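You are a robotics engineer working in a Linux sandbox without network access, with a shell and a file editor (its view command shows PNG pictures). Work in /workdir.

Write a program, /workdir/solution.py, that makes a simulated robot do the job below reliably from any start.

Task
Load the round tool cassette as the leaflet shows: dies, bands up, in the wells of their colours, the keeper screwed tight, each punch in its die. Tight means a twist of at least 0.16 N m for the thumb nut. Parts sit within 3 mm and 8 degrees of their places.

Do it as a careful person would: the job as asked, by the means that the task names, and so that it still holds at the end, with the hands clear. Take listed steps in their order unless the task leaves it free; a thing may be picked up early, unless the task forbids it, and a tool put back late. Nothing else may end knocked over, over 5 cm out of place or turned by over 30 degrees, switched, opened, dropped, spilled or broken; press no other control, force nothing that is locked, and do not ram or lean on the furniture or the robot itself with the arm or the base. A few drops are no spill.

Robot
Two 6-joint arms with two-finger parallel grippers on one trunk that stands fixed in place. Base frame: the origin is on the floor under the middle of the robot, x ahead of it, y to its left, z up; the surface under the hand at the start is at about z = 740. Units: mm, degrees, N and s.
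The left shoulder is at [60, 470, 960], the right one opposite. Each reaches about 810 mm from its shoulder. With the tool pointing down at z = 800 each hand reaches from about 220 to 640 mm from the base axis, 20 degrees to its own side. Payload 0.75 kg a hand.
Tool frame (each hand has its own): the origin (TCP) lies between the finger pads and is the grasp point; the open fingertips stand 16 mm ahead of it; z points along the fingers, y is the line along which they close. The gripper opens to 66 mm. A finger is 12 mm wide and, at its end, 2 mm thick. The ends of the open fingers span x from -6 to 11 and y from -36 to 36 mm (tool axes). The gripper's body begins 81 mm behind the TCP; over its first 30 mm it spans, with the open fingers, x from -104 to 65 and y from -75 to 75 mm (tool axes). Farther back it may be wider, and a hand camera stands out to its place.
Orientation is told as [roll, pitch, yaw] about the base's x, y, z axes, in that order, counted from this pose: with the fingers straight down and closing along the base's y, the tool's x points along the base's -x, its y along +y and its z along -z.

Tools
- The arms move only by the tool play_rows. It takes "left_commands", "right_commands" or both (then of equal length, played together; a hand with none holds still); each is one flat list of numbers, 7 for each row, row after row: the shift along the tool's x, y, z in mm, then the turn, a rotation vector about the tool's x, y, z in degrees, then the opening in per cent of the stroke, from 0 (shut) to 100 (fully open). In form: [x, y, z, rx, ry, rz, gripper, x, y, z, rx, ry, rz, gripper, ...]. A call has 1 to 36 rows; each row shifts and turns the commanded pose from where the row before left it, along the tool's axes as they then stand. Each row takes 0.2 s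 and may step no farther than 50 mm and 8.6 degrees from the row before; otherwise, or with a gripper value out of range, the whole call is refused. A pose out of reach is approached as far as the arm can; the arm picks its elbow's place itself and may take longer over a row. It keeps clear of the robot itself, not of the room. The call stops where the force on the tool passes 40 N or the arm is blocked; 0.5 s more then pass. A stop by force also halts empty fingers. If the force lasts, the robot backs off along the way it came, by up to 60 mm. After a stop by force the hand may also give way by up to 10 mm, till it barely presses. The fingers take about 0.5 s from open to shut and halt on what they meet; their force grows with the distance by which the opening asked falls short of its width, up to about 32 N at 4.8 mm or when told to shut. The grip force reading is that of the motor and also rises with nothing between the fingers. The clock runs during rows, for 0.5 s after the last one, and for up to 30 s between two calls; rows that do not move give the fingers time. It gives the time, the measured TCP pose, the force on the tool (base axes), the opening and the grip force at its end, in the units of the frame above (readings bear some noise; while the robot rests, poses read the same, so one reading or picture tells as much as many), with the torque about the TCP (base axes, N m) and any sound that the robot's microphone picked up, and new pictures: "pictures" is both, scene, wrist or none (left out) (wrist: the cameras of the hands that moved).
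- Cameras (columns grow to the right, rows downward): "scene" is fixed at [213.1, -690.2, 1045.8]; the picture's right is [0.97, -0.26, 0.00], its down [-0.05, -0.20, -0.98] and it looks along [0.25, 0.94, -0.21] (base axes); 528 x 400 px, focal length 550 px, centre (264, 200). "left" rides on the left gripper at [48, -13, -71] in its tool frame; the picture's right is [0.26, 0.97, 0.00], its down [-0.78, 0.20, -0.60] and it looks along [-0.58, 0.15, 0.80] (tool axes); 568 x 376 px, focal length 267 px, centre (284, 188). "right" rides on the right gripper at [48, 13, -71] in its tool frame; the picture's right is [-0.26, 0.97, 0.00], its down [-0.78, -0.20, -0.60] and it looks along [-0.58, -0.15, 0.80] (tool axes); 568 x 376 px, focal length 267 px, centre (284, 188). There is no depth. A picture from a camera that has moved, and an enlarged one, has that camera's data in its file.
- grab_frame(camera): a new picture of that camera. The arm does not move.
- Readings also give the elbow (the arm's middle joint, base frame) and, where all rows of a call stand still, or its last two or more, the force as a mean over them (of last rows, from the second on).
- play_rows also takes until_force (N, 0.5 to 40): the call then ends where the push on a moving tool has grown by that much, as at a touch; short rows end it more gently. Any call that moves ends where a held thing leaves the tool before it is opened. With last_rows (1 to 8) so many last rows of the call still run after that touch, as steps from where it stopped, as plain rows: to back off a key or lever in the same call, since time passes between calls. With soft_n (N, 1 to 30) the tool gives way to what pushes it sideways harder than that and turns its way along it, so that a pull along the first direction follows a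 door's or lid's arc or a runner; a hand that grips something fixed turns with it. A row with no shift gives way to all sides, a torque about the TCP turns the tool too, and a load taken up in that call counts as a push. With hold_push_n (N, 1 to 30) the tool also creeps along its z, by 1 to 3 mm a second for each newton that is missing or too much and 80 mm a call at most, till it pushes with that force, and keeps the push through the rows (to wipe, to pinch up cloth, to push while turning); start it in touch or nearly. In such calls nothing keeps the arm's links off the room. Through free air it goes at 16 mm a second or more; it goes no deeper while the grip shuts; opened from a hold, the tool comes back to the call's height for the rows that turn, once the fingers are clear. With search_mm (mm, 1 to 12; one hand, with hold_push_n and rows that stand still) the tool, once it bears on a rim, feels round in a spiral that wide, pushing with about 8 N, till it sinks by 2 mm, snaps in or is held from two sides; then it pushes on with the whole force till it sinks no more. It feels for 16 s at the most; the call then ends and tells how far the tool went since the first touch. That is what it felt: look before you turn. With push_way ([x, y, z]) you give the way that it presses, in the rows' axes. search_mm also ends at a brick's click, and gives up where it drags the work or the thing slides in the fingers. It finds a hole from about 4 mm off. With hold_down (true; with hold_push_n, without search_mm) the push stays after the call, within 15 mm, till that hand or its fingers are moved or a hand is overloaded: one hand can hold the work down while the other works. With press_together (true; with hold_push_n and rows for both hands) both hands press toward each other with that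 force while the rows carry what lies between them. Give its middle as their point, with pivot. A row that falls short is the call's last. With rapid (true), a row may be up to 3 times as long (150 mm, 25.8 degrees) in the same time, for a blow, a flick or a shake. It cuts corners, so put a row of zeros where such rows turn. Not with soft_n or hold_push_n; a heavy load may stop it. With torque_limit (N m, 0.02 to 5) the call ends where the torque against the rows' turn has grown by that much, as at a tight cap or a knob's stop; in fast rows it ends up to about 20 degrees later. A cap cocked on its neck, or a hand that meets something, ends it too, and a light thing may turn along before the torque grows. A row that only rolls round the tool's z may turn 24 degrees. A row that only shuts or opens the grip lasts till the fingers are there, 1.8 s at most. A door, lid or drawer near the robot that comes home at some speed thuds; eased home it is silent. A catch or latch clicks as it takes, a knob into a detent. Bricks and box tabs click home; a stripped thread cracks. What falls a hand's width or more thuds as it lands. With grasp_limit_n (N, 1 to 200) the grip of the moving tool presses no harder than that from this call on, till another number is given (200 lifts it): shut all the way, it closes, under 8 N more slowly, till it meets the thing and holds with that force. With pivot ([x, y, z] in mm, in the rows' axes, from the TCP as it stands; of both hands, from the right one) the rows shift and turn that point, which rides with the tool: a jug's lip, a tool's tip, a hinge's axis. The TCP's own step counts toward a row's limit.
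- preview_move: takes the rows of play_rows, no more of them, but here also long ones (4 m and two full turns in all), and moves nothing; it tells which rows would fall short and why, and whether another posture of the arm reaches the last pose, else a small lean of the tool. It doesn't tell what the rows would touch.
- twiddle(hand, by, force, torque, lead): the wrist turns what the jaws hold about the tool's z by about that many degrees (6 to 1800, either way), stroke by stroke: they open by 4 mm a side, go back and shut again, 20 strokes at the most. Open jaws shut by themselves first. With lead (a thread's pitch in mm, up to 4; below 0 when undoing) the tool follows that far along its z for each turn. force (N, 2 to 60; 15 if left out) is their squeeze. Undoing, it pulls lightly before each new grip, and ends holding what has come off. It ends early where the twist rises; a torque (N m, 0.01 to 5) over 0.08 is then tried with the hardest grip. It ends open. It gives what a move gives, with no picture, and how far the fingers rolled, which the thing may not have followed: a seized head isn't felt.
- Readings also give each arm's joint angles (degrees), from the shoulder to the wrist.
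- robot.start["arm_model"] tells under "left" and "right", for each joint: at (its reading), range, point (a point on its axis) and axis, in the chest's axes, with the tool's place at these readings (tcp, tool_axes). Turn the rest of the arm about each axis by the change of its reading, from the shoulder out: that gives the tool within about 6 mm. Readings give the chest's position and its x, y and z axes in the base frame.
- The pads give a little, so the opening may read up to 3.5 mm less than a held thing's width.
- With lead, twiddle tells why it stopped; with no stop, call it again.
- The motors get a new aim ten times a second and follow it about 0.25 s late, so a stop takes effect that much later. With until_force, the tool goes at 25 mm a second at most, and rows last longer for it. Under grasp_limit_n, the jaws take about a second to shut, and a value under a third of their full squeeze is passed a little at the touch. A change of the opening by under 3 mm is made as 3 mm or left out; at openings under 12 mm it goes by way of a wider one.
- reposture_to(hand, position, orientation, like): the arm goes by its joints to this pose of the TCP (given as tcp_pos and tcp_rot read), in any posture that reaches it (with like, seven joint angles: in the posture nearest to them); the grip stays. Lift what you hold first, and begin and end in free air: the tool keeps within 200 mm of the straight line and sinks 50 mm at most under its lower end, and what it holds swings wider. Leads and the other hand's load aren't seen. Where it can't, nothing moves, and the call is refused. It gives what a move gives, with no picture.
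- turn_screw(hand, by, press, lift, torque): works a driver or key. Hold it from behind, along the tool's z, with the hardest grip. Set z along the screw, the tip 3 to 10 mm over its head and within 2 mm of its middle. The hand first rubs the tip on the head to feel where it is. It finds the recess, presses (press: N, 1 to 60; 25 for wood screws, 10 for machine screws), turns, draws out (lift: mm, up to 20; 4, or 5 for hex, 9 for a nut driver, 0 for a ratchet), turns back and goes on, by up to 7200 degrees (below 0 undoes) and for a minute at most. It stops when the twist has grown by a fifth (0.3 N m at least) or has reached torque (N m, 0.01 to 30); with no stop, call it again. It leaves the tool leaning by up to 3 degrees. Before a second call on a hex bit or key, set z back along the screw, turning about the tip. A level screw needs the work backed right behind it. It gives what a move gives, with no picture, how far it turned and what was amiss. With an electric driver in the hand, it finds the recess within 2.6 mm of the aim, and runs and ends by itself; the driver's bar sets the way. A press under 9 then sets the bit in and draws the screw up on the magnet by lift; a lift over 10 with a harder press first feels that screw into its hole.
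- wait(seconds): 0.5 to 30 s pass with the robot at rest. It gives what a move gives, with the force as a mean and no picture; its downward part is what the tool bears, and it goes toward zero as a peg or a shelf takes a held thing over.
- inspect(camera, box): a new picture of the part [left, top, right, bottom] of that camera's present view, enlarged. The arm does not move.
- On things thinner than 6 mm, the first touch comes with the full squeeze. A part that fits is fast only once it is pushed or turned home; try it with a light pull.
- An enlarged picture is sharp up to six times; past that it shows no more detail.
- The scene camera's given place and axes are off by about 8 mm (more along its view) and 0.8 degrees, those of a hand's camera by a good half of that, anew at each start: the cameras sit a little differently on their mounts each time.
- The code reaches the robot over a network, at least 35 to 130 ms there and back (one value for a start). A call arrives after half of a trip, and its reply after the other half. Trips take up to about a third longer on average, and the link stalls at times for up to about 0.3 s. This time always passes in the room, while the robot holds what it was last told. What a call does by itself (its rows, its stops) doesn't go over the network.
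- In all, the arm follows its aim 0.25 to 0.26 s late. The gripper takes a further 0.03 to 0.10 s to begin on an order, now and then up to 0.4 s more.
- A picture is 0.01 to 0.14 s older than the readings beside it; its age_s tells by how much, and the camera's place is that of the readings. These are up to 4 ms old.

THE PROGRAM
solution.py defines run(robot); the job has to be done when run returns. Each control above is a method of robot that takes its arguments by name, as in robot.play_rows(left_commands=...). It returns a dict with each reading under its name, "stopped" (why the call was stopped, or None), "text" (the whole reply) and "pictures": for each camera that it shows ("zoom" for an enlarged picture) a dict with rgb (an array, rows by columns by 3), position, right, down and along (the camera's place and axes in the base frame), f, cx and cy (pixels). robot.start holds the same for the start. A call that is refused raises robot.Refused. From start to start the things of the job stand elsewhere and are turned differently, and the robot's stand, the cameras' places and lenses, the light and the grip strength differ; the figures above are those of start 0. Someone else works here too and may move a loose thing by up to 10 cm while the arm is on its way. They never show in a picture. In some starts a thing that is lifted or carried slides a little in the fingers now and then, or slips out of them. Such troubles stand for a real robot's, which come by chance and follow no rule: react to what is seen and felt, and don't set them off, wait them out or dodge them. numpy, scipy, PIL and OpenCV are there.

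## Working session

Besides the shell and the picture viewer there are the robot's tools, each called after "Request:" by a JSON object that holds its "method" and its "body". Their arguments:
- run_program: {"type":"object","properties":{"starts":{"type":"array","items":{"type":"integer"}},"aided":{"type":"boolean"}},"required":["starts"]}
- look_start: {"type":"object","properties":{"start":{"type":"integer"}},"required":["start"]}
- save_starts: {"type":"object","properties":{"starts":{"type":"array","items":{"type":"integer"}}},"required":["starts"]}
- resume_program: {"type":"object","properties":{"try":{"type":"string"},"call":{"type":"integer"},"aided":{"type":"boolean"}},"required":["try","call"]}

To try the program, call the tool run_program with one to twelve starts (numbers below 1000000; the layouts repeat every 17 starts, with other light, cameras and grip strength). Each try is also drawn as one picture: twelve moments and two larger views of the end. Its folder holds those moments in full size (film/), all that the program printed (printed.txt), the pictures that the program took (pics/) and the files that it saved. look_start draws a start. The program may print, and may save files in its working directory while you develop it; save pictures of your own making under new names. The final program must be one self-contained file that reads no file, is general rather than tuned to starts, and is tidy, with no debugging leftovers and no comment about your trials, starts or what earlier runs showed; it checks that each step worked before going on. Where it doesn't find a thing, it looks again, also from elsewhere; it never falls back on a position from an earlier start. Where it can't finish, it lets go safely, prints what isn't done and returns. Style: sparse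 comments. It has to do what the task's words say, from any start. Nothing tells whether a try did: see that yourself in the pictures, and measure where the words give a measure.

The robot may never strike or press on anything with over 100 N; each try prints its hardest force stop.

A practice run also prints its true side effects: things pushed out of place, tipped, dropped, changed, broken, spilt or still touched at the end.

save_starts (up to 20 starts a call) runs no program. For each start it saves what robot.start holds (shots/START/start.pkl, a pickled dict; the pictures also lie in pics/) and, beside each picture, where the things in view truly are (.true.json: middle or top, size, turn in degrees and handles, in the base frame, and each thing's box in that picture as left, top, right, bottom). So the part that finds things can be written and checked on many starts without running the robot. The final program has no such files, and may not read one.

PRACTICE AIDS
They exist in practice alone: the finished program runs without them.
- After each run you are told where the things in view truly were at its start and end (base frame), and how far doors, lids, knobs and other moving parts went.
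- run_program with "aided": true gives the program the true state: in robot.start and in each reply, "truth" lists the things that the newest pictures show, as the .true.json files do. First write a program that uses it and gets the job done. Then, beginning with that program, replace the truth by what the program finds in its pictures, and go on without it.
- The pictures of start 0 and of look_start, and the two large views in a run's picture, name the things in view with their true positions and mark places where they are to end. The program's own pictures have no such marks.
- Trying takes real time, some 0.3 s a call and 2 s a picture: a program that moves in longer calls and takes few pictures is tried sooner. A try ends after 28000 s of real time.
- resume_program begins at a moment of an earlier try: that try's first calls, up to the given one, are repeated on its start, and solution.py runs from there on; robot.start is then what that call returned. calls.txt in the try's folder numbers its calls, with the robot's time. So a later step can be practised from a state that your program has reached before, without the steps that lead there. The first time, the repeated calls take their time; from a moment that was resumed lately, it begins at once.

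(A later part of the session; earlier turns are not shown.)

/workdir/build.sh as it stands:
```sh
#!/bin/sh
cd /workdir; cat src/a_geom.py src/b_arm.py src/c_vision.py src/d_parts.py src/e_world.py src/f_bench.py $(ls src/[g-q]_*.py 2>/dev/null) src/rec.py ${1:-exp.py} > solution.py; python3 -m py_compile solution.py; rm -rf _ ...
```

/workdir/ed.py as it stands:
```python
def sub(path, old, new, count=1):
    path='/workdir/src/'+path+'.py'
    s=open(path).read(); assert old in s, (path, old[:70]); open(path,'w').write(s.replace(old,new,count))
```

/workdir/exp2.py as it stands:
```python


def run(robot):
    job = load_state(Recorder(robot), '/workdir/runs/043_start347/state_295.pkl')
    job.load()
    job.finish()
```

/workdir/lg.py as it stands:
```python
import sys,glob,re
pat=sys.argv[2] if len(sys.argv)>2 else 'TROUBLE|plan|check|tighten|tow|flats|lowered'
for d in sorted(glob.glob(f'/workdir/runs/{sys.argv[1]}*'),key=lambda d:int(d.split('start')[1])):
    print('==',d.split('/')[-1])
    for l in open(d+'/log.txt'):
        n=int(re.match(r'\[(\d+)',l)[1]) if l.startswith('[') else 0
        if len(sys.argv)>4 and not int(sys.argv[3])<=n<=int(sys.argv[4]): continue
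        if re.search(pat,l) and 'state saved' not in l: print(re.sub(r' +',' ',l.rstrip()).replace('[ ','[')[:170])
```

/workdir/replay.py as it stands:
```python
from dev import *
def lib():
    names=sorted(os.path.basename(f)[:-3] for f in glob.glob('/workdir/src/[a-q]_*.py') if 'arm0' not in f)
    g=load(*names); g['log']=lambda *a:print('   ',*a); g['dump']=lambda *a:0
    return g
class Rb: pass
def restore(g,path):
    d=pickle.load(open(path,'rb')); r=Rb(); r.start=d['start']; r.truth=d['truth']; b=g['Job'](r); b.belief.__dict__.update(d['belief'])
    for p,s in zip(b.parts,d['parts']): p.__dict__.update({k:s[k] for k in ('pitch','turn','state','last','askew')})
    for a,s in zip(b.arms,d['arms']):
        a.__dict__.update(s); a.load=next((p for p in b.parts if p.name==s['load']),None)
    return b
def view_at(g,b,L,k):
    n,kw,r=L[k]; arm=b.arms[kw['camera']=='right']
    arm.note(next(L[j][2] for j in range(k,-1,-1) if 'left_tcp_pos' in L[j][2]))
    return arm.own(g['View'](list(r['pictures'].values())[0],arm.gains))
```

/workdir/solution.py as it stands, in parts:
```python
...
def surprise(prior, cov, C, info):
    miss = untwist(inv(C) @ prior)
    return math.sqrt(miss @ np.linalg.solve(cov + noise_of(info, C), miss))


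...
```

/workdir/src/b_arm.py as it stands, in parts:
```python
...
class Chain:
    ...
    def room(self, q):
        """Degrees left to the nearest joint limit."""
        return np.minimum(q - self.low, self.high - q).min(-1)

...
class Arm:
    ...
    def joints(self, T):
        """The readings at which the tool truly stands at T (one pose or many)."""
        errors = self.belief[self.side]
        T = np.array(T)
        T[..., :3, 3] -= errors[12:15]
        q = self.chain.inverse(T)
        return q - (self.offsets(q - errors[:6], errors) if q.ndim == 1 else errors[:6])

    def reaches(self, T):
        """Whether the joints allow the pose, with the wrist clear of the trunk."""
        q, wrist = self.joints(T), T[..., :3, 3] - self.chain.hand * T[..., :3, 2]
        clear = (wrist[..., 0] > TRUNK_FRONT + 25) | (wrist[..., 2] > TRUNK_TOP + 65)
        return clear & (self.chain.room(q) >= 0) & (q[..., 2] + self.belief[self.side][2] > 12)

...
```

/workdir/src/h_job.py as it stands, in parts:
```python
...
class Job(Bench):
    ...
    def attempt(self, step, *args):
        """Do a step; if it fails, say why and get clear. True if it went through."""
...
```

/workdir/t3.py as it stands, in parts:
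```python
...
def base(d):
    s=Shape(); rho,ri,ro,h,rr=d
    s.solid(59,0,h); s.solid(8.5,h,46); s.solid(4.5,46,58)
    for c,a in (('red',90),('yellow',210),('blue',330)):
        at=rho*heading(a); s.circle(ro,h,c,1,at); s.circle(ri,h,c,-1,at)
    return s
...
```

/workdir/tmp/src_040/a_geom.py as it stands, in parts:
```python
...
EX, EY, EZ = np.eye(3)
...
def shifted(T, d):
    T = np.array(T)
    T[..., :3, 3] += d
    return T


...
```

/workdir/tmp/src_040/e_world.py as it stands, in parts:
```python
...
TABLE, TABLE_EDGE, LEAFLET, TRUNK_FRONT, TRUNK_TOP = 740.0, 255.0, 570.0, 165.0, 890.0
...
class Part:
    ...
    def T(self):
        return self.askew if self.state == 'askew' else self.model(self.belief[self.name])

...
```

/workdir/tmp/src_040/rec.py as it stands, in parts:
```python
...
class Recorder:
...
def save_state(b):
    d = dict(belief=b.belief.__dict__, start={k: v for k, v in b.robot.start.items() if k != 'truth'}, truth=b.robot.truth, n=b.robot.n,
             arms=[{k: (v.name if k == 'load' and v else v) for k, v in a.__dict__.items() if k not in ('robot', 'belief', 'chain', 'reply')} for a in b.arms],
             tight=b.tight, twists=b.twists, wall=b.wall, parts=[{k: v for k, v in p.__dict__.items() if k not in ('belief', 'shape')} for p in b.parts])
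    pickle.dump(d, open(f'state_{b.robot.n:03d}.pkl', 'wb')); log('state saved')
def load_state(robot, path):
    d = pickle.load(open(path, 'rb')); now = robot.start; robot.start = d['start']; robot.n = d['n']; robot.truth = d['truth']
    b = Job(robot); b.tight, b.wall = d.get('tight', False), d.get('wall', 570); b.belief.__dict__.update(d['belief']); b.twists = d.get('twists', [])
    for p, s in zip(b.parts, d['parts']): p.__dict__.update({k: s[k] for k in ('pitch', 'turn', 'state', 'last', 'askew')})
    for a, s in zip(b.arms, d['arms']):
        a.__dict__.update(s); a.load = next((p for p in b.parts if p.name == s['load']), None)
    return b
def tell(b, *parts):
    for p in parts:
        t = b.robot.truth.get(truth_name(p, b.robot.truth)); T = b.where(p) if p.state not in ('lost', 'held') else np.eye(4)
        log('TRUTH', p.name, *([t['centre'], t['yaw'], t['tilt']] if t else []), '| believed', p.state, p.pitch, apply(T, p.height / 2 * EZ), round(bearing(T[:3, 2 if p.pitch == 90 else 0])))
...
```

```bash
cd /workdir && python3 - <<'E'
from ed import sub
sub('b_arm','''        """Whether the joints allow the pose, with the wrist clear of the trunk."""
        q, wrist = self.joints(T), T[..., :3, 3] - self.chain.hand * T[..., :3, 2]
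        clear = (wrist[..., 0] > TRUNK_FRONT + 25) | (wrist[..., 2] > TRUNK_TOP + 65)
        return clear & (self.chain.room(q) >= 0) & (q[..., 2] + self.belief[self.side][2] > 12)
''','''        q = self.joints(T)
        return (self.chain.room(q) >= 0) & (q[..., 2] + self.belief[self.side][2] > 12)
''')
sub('h_job','''        return next(filter(arm.reaches, (shifted(T, k * way) for k in range(0, 60, 10) for way in (inward, EZ))), T)
''','''        return next((U for U in (shifted(T, k * inward) for k in range(0, 60, 10)) if arm.reaches(U)), T)
''')
sub('h_job','TRUNK_FRONT - 10 - x','TRUNK_FRONT + 5 - x')
sub('e_world','570.0, 165.0, 890.0','570.0, 178.0, 890.0')
E
./build.sh exp2.py; (timeout 500 python3 t13.py 2>&1 | tail -20 | cut -c1-200)
```

```text
0 rdi:l2.1/-10 ydi:l0.0/0 bdi:l0.3/5 kke:l2.2/15 nnu:r5.5/-15R0 ypu:l1.9/15 rpu:l0.0/0 bpu:r4.7/30 13.2
1 rdi:l0.1/0 ydi:l3.2/15 bdi:l0.0/0 kke:l0.0/0 nnu:r2.6/0R0 ypu:l0.4/5 rpu:r6.1/0R0 bpu:l0.4/10 13.1
2 rdi:l0.2/0 ydi:l0.0/0 bdi:l0.2/0 kke:l0.7/10 nnu:l0.0/0 ypu:l2.5/20 rpu:l1.0/15 bpu:r4.5/30 11.4
3 rdi:l0.3/0 ydi:l0.1/0 bdi:l0.1/0 kke:l1.6/10 nnu:l4.8/-15R0 ypu:l0.4/0 rpu:r6.2/0R0 bpu:r6.1/0R0 11.0
4 rdi:l1.2/15 ydi:l0.0/0 bdi:l0.1/0 kke:l1.1/10 nnu:l0.0/0 ypu:r6.3/5R0 rpu:l1.3/15 bpu:l1.0/-5 12.7
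5 rdi:l2.5/15 ydi:l1.9/20 bdi:r2.9/25 kke:r6.1/0R0 TOW[-23.  19.]left nnu:l0.4/0 ypu:r31.3/40R90 rpu:l6.0/35 bpu:l0.6/10 15.1
6 rdi:l2.9/20 ydi:l0.1/0 bdi:l3.1/25 kke:l3.7/20 nnu:l0.9/0 ypu:l0.1/0 rpu:l1.2/15 bpu:r3.3/25 10.6
7 rdi:l0.1/0 ydi:l0.0/0 bdi:l0.3/0 kke:l1.2/10 nnu:l0.0/0 ypu:l0.7/10 rpu:l0.1/5 bpu:r3.2/25 13.4
8 rdi:l0.2/0 ydi:l0.5/5 bdi:l0.2/0 kke:r0.9/10 nnu:l1.2/0 ypu:r7.1/15 rpu:l0.1/0 bpu:r1.5/20 13.1
9 rdi:l0.3/0 ydi:l2.8/25 bdi:l4.3/20 kke:r0.0/0 nnu:r0.2/0 ypu:l7.4/15 rpu:r6.0/35 bpu:l1.1/15 15.7
10 rdi:l0.1/0 ydi:l0.3/5 bdi:l0.4/10 kke:r2.5/0R0 nnu:r3.7/10R0 ypu:l5.7/30 rpu:l1.9/15 bpu:l0.1/5 14.0
11 rdi:l0.1/0 ydi:l0.3/0 bdi:l0.1/0 kke:l4.7/20 nnu:l3.9/10R0 ypu:r13.1/40R0 rpu:r3.1/25 bpu:l0.0/0 14.9
12 rdi:l0.4/5 ydi:l1.3/-5 bdi:l0.0/0 kke:r2.6/0R0 nnu:l0.1/0 ypu:l2.0/10 rpu:l0.4/10 bpu:r7.4/20R0 13.7
13 rdi:l1.4/20 ydi:l4.6/30 bdi:l2.5/15 kke:r4.8/5R0 TOW[-54.  45.]left nnu:l0.5/0 ypu:l3.7/20 rpu:r7.4/20R0 bpu:r6.2/0R0 14.6
14 rdi:l0.1/0 ydi:l2.3/20 bdi:l8.6/35 kke:r2.5/0R0 nnu:r2.5/0R0 ypu:r7.7/20R0 rpu:l2.2/20 bpu:r16.1/-30R0 11.2
15 rdi:l0.3/5 ydi:l2.0/15 bdi:l0.1/0 kke:r0.7/5 nnu:r12.4/20R0 ypu:r4.6/25 rpu:r1.5/20 bpu:r0.9/10 10.6
16 rdi:l0.9/10 ydi:l0.0/0 bdi:l0.0/0 kke:l10.7/35 nnu:l2.8/10R0 ypu:r6.3/0R0 rpu:r1.7/20 bpu:r6.5/35 13.8
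```

Request:
{"method": "resume_program", "body": {"try": "043_start347", "call": 295, "aided": true}}

```text
start 347: the program ran to its end; ended at 491 s after 26 calls; force stops 0; side effects: none; picture: runs/047_start347/film.png
truly, at the start (base frame, mm): cassette base middle [378.0, 126.0, 769.0], turned -100.0 degrees; red upsetting die middle [318.0, 356.0, 753.0], turned -41.0 degrees; red upsetting punch middle [530.0, 166.0, 771.0], turned 178.0 degrees; yellow hexagon die middle [396.0, 297.0, 753.0], turned -2.0 degrees; yellow hexagon punch middle [531.0, 113.0, 771.0], turned -125.0 degrees; blue piercing die middle [503.0, 328.0, 753.0], turned -164.0 degrees; blue piercing punch middle [257.0, -130.0, 771.0], turned -76.0 degrees; keeper disc middle [392.0, -38.0, 748.0], turned -1.0 degrees; thumb nut middle [286.0, -7.0, 748.0], turned -115.0 degrees; punch stand middle [510.0, -35.0, 752.0], turned -90.0 degrees; carbide segment middle [345.0, -287.0, 754.0], turned 110.0 degrees; carbide segment middle [410.0, -287.0, 754.0], turned -110.0 degrees; carbide segment middle [345.0, -345.0, 754.0], turned -10.0 degrees; carbide segment middle [475.0, -287.0, 754.0], turned 40.0 degrees; carbide segment middle [410.0, -345.0, 754.0], turned 10.0 degrees; leaflet middle [752.0, 95.0, 873.0], turned -103.0 degrees
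truly, at the end (base frame, mm): cassette base middle [377.0, 126.0, 769.0], turned -100.0 degrees; red upsetting die middle [409.0, 120.0, 759.0], turned -54.0 degrees; red upsetting punch middle [409.0, 120.0, 787.0], turned -167.0 degrees; yellow hexagon die middle [366.0, 157.0, 759.0], turned -10.0 degrees; yellow hexagon punch middle [366.0, 157.0, 787.0], turned -129.0 degrees; blue piercing die middle [356.0, 100.0, 759.0], turned 136.0 degrees; blue piercing punch middle [356.0, 100.0, 787.0], turned -118.0 degrees; keeper disc middle [377.0, 126.0, 780.0], turned 20.0 degrees; thumb nut middle [377.0, 126.0, 797.0], turned -93.0 degrees; carbide segment middle [345.0, -345.0, 754.0], turned -10.0 degrees; flanged casing middle [415.0, -470.0, 757.0], turned -90.0 degrees; carbide segment middle [410.0, -345.0, 754.0], turned 10.0 degrees; carbide segment middle [345.0, -287.0, 754.0], turned 110.0 degrees; carbide segment middle [410.0, -287.0, 754.0], turned -110.0 degrees; clamp ring middle [415.0, -595.0, 748.0], turned -70.0 degrees; carbide segment middle [475.0, -345.0, 754.0], turned 175.0 degrees
The cassette is loaded.
```

```bash
cd /workdir && cat > exp2.py <<'E'


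def run(robot):
    job = load_state(Recorder(robot), '/workdir/runs/043_start355/state_155.pkl')
    while job.keeper.state != 'seated' and job.robot.n < 300:
        job.attempt(job.search if 'lost' in (job.keeper.state, job.base.state) else job.advance, job.keeper)
        tell(job, job.keeper, job.base); save_state(job)
E
./build.sh exp2.py
```

```text
(no output)
```

Request:
{"method": "resume_program", "body": {"try": "043_start355", "call": 155, "aided": true}}

```text
start 355: the program ran to its end; ended at 254 s after 37 calls; force stops 0; side effects: none; picture: runs/048_start355/film.png
truly, at the start (base frame, mm): cassette base middle [370.0, 24.0, 769.0], turned 180.0 degrees; red upsetting die middle [290.0, 220.0, 753.0], turned -17.0 degrees; red upsetting punch middle [580.0, -121.0, 771.0], turned 52.0 degrees; yellow hexagon die middle [516.0, 46.0, 753.0], turned -30.0 degrees; yellow hexagon punch middle [525.0, -16.0, 771.0], turned 1.0 degrees; blue piercing die middle [516.0, 284.0, 753.0], turned -103.0 degrees; blue piercing punch middle [344.0, -99.0, 771.0], turned 70.0 degrees; keeper disc middle [383.0, -251.0, 748.0], turned 128.0 degrees; thumb nut middle [577.0, -178.0, 748.0], turned -46.0 degrees; carbide segment middle [475.0, -387.0, 754.0], turned 40.0 degrees; carbide segment middle [410.0, -387.0, 754.0], turned -110.0 degrees; punch stand middle [510.0, -135.0, 752.0], turned -90.0 degrees; carbide segment middle [345.0, -387.0, 754.0], turned 110.0 degrees; carbide segment middle [475.0, -445.0, 754.0], turned 175.0 degrees; carbide segment middle [410.0, -445.0, 754.0], turned 10.0 degrees; carbide segment middle [345.0, -445.0, 754.0], turned -10.0 degrees
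truly, at the end (base frame, mm): cassette base middle [371.0, 24.0, 769.0], turned 180.0 degrees; red upsetting die middle [370.0, -9.0, 759.0], turned -29.0 degrees; red upsetting punch middle [580.0, -121.0, 771.0], turned 52.0 degrees; yellow hexagon die middle [399.0, 40.0, 759.0], turned -90.0 degrees; yellow hexagon punch middle [525.0, -16.0, 771.0], turned 1.0 degrees; blue piercing die middle [342.0, 41.0, 759.0], turned -88.0 degrees; blue piercing punch middle [344.0, -99.0, 771.0], turned 70.0 degrees; keeper disc middle [371.0, 24.0, 780.0], turned -180.0 degrees; thumb nut middle [577.0, -178.0, 748.0], turned -46.0 degrees; punch stand middle [510.0, -135.0, 752.0], turned -90.0 degrees; leaflet middle [716.0, 40.0, 873.0], turned -88.0 degrees; carbide segment middle [345.0, -387.0, 754.0], turned 110.0 degrees; carbide segment middle [410.0, -387.0, 754.0], turned -110.0 degrees; carbide segment middle [475.0, -387.0, 754.0], turned 40.0 degrees
```

```bash
cd /workdir && python3 lg.py 048 '.' | grep -v 'travel\|put\|TRUTH base' | cut -c1-140 | head -50
```

```text
== 048_start355
[157 205s] fit base 0 0.63 miss [-0.98 0.11 -0.83 0.49 -0.22 0.48] surprise 2.2
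[159 208s] held keeper 0.65 [-0.02 -0.03 -0.01 -0.15 0.16 -0.08] gap 25.5
[160 210s] hover [-0.15 -0.39 -2. ] [-0.2 0.07 0.16]
[161 212s] lowered 6.0 [0.95 -0.18 11.11] [1.9, 4.9, 9.6]
[162 216s] lowered 6.0 [0.07 0.21 7.09] [-11.7, -17.7, 2.2]
[163 218s] lowered -5.0 [0.96 0.6 4.55] [5.0, 7.6, 15.5]
[167 222s] fit base 0 0.39 miss [-0.36 -0.56 0.55 0.34 0.02 0.04] surprise 2.5
[168 222s] fit base 0 0.6 miss [-0.38 -0.79 0.91 -0.04 0.18 0.09] surprise 2.4
[169 222s] check keeper 0.68 [-2.28 0.1 -0.57 0.25 7.41 -0.38]
[169 222s] judge keeper [-0.36 0.06 6.65 0.1 7.42 -0.02] False
[169 222s] TRUTH keeper [371.0, 25.0, 787.0] 180.0 8 | believed askew 0 [370.54 22.48 787.54] 60
[169 222s] plan keeper right cost 0.6 lean 8 yaw 60 open 48.0 rest None
[171 226s] fit base 0 0.65 miss [0.51 -0.03 -0.1 0.24 0.1 0.09] surprise 2.2
[172 226s] check keeper 0.68 [-0.2 -0.2 0.08 0. 0.1 -0.06]
[172 226s] judge keeper [-0.25 -0.24 6.78 0.09 7.52 -0.04] False
[174 228s] fit base 0 0.63 miss [-1.07 0.24 0.08 0.54 0.16 -0.08] surprise 5.0
[175 228s] check keeper 0.68 [-0.46 1.09 -0.34 -0.02 0.14 0.07]
[175 228s] judge keeper [-0.25 -0.16 6.55 0.07 7.65 0.02] False
[176 231s] at grip [-1.46 -0.43 -2.24]
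[180 235s] held keeper 0.64 [1.65 -0.23 -0.39 0.03 -6.65 0.46] gap 25.5
[180 235s] TRUTH keeper [371.0, 24.0, 843.0] -180.0 2 | believed held 0 [0. 0. 8.5] 0
[182 238s] fit base 0 0.64 miss [0.88 0.05 -1.3 0.24 -0.16 0.17] surprise 3.6
[184 240s] held keeper 0.65 [-0.06 0.04 0.04 -0.16 0.01 -0.37] gap 25.5
[185 243s] hover [-0.2 -0.18 -1.27] [-0.12 0.37 0.07]
[186 244s] lowered 6.0 [1.09 0.63 10.54] [-1.9, -1.6, 7.1]
[187 249s] lowered 6.0 [0.1 0.52 6.04] [-10.5, -14.9, 1.8]
[188 250s] lowered -5.0 [2.02 0.33 4.71] [-2.2, -0.6, 12.8]
[192 254s] fit base 0 0.72 miss [0.41 -0.27 1.2 0.24 0.17 0.1 ] surprise 2.5
[192 254s] check keeper 0.71 [0.03 -0.26 -0.82 0.09 -0.19 0.28]
[192 254s] judge keeper [0.03 -0.26 -0.82 0.09 -0.19 0.28] True
[192 254s] TRUTH keeper [371.0, 24.0, 780.0] -180.0 0 | believed seated 0 [368.7 21.64 780.92] 60
```

```bash
cd /workdir && cat final.py && python3 final.py && wc solution.py && grep -n "log(\|dump(\|tell(\|save_state\|pickle\|open(\|truth" solution.py; python3 -m pyflakes solution.py 2>&1 | head; awk 'length>132' solution.py | cut -c1-200; grep -n "#" solution.py | grep -v -- "-----" | cut -c1-170; tail -25 solution.py; cp -r src tmp/src_049; cp solution.py tmp/final_049.py
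```

```text
import re, glob
names = ['a_geom', 'b_arm', 'c_vision', 'd_parts', 'e_world', 'f_bench', 'g_find', 'g_plan', 'h_job']
text = '\n\n\n'.join(open(f'src/{n}.py').read().strip('\n') for n in names)
text = ''.join(l for l in (text + '\n').splitlines(True) if not re.match(r'\s*(log|dump|tell|save_state)\(', l))
text += '''

def run(robot):
    job = Job(robot)
    job.attempt(job.begin)
    job.load()
    job.finish()
'''
compile(text, 'solution.py', 'exec')
open('solution.py', 'w').write(text)
print(len(text.splitlines()), 'lines; longest', max(map(len, text.splitlines())))
1940 lines; longest 133
 1940 12260 95489 solution.py
python3.13: No module named pyflakes
        for C, info, score in max(pairs, key=lambda pair: pair[0][2] + pair[1][2] - 0.002 * surprise(prior, cov, *pair[0][:2]) ** 2):
212:    # joint offsets, camera mount, shift of the whole arm, bending of the joints under their load
847:    # radius, height, height and width of the grip, height of its foot in the cassette, of its mouth
860:        # how far it may be left to sink into its seat by itself
1159:    # a part's coloured patch: its height, how far off its middle may lie, its least and greatest size
1344:# a grip is told by its slant against the part's axis and its yaw about that axis
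1347:# ways to take a part: the opening to spare, how much higher to grip, how far the fingers may graze, the penalty
1524:# twists as the wrist reads them: the most for a free nut, the least for a tight one, and one that is plenty
1526:# where the nut's foot is held for a stroke of the wrist
            if 'lost' in (part.state, self.base.state):
                self.attempt(self.search, part)
                tries[part] += 7 * ('lost' in (part.state, self.base.state))
            else:
                failures = 0 if self.attempt(self.advance, part) else failures + 1
            if failures >= 3 and part.state in ('loose', 'askew'):
                part.lose(part.middle)
                part.doubted, failures = True, 0

    def finish(self):
        for arm in self.arms:
            for _ in range(3):
                if arm.load:
                    self.attempt(self.set_down, arm, self.planner.places(arm.load))
        for arm in self.arms:
            self.attempt(self.park, arm)
        left = [part.name + ' (not found)' * (part.state == 'lost') for part in self.undone()]
        print('Not done: ' + ', '.join(left) if left else 'The cassette is loaded.')


def run(robot):
    job = Job(robot)
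    job.attempt(job.begin)
    job.load()
    job.finish()
```

```bash
cd /workdir && python3 - <<'E'
from ed import sub
sub('f_bench','''        for C, info, score in max(pairs, key=lambda pair: pair[0][2] + pair[1][2] - 0.002 * surprise(prior, cov, *pair[0][:2]) ** 2):
''','''        merit = lambda pair: pair[0][2] + pair[1][2] - 0.002 * surprise(prior, cov, *pair[0][:2]) ** 2
        for C, info, score in max(pairs, key=merit):
''')
E
python3 final.py && python3 - <<'E'
import ast,collections,re
src=open('/workdir/solution.py').read(); t=ast.parse(src)
words=collections.Counter(re.findall(r'\w+',src))
for n in ast.walk(t):
    if isinstance(n,(ast.FunctionDef,ast.ClassDef)) and words[n.name]<2: print('unused def',n.name)
    if isinstance(n,ast.FunctionDef):
        st={x.id for x in ast.walk(n) if isinstance(x,ast.Name) and isinstance(x.ctx,ast.Store)}|{a.arg for a in n.args.args}
        ld={x.id for x in ast.walk(n) if isinstance(x,ast.Name) and isinstance(x.ctx,ast.Load)}
        u=st-ld-{'_','self'}
        if u: print(n.name,u)
for n in t.body:
    if isinstance(n,ast.Assign):
        for x in ast.walk(n.targets[0]):
            if isinstance(x,ast.Name) and words[x.id]<2: print('unused const',x.id)
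E
cp solution.py tmp/final_049.py; rm -rf tmp/src_049; cp -r src tmp/src_049; python3 -c "print([(s,s%17) for s in range(2000,2017)])"
```

```text
1941 lines; longest 132
unused def run
unused def __getitem__
[(2000, 11), (2001, 12), (2002, 13), (2003, 14), (2004, 15), (2005, 16), (2006, 0), (2007, 1), (2008, 2), (2009, 3), (2010, 4), (2011, 5), (2012, 6), (2013, 7), (2014, 8), (2015, 9), (2016, 10)]
```

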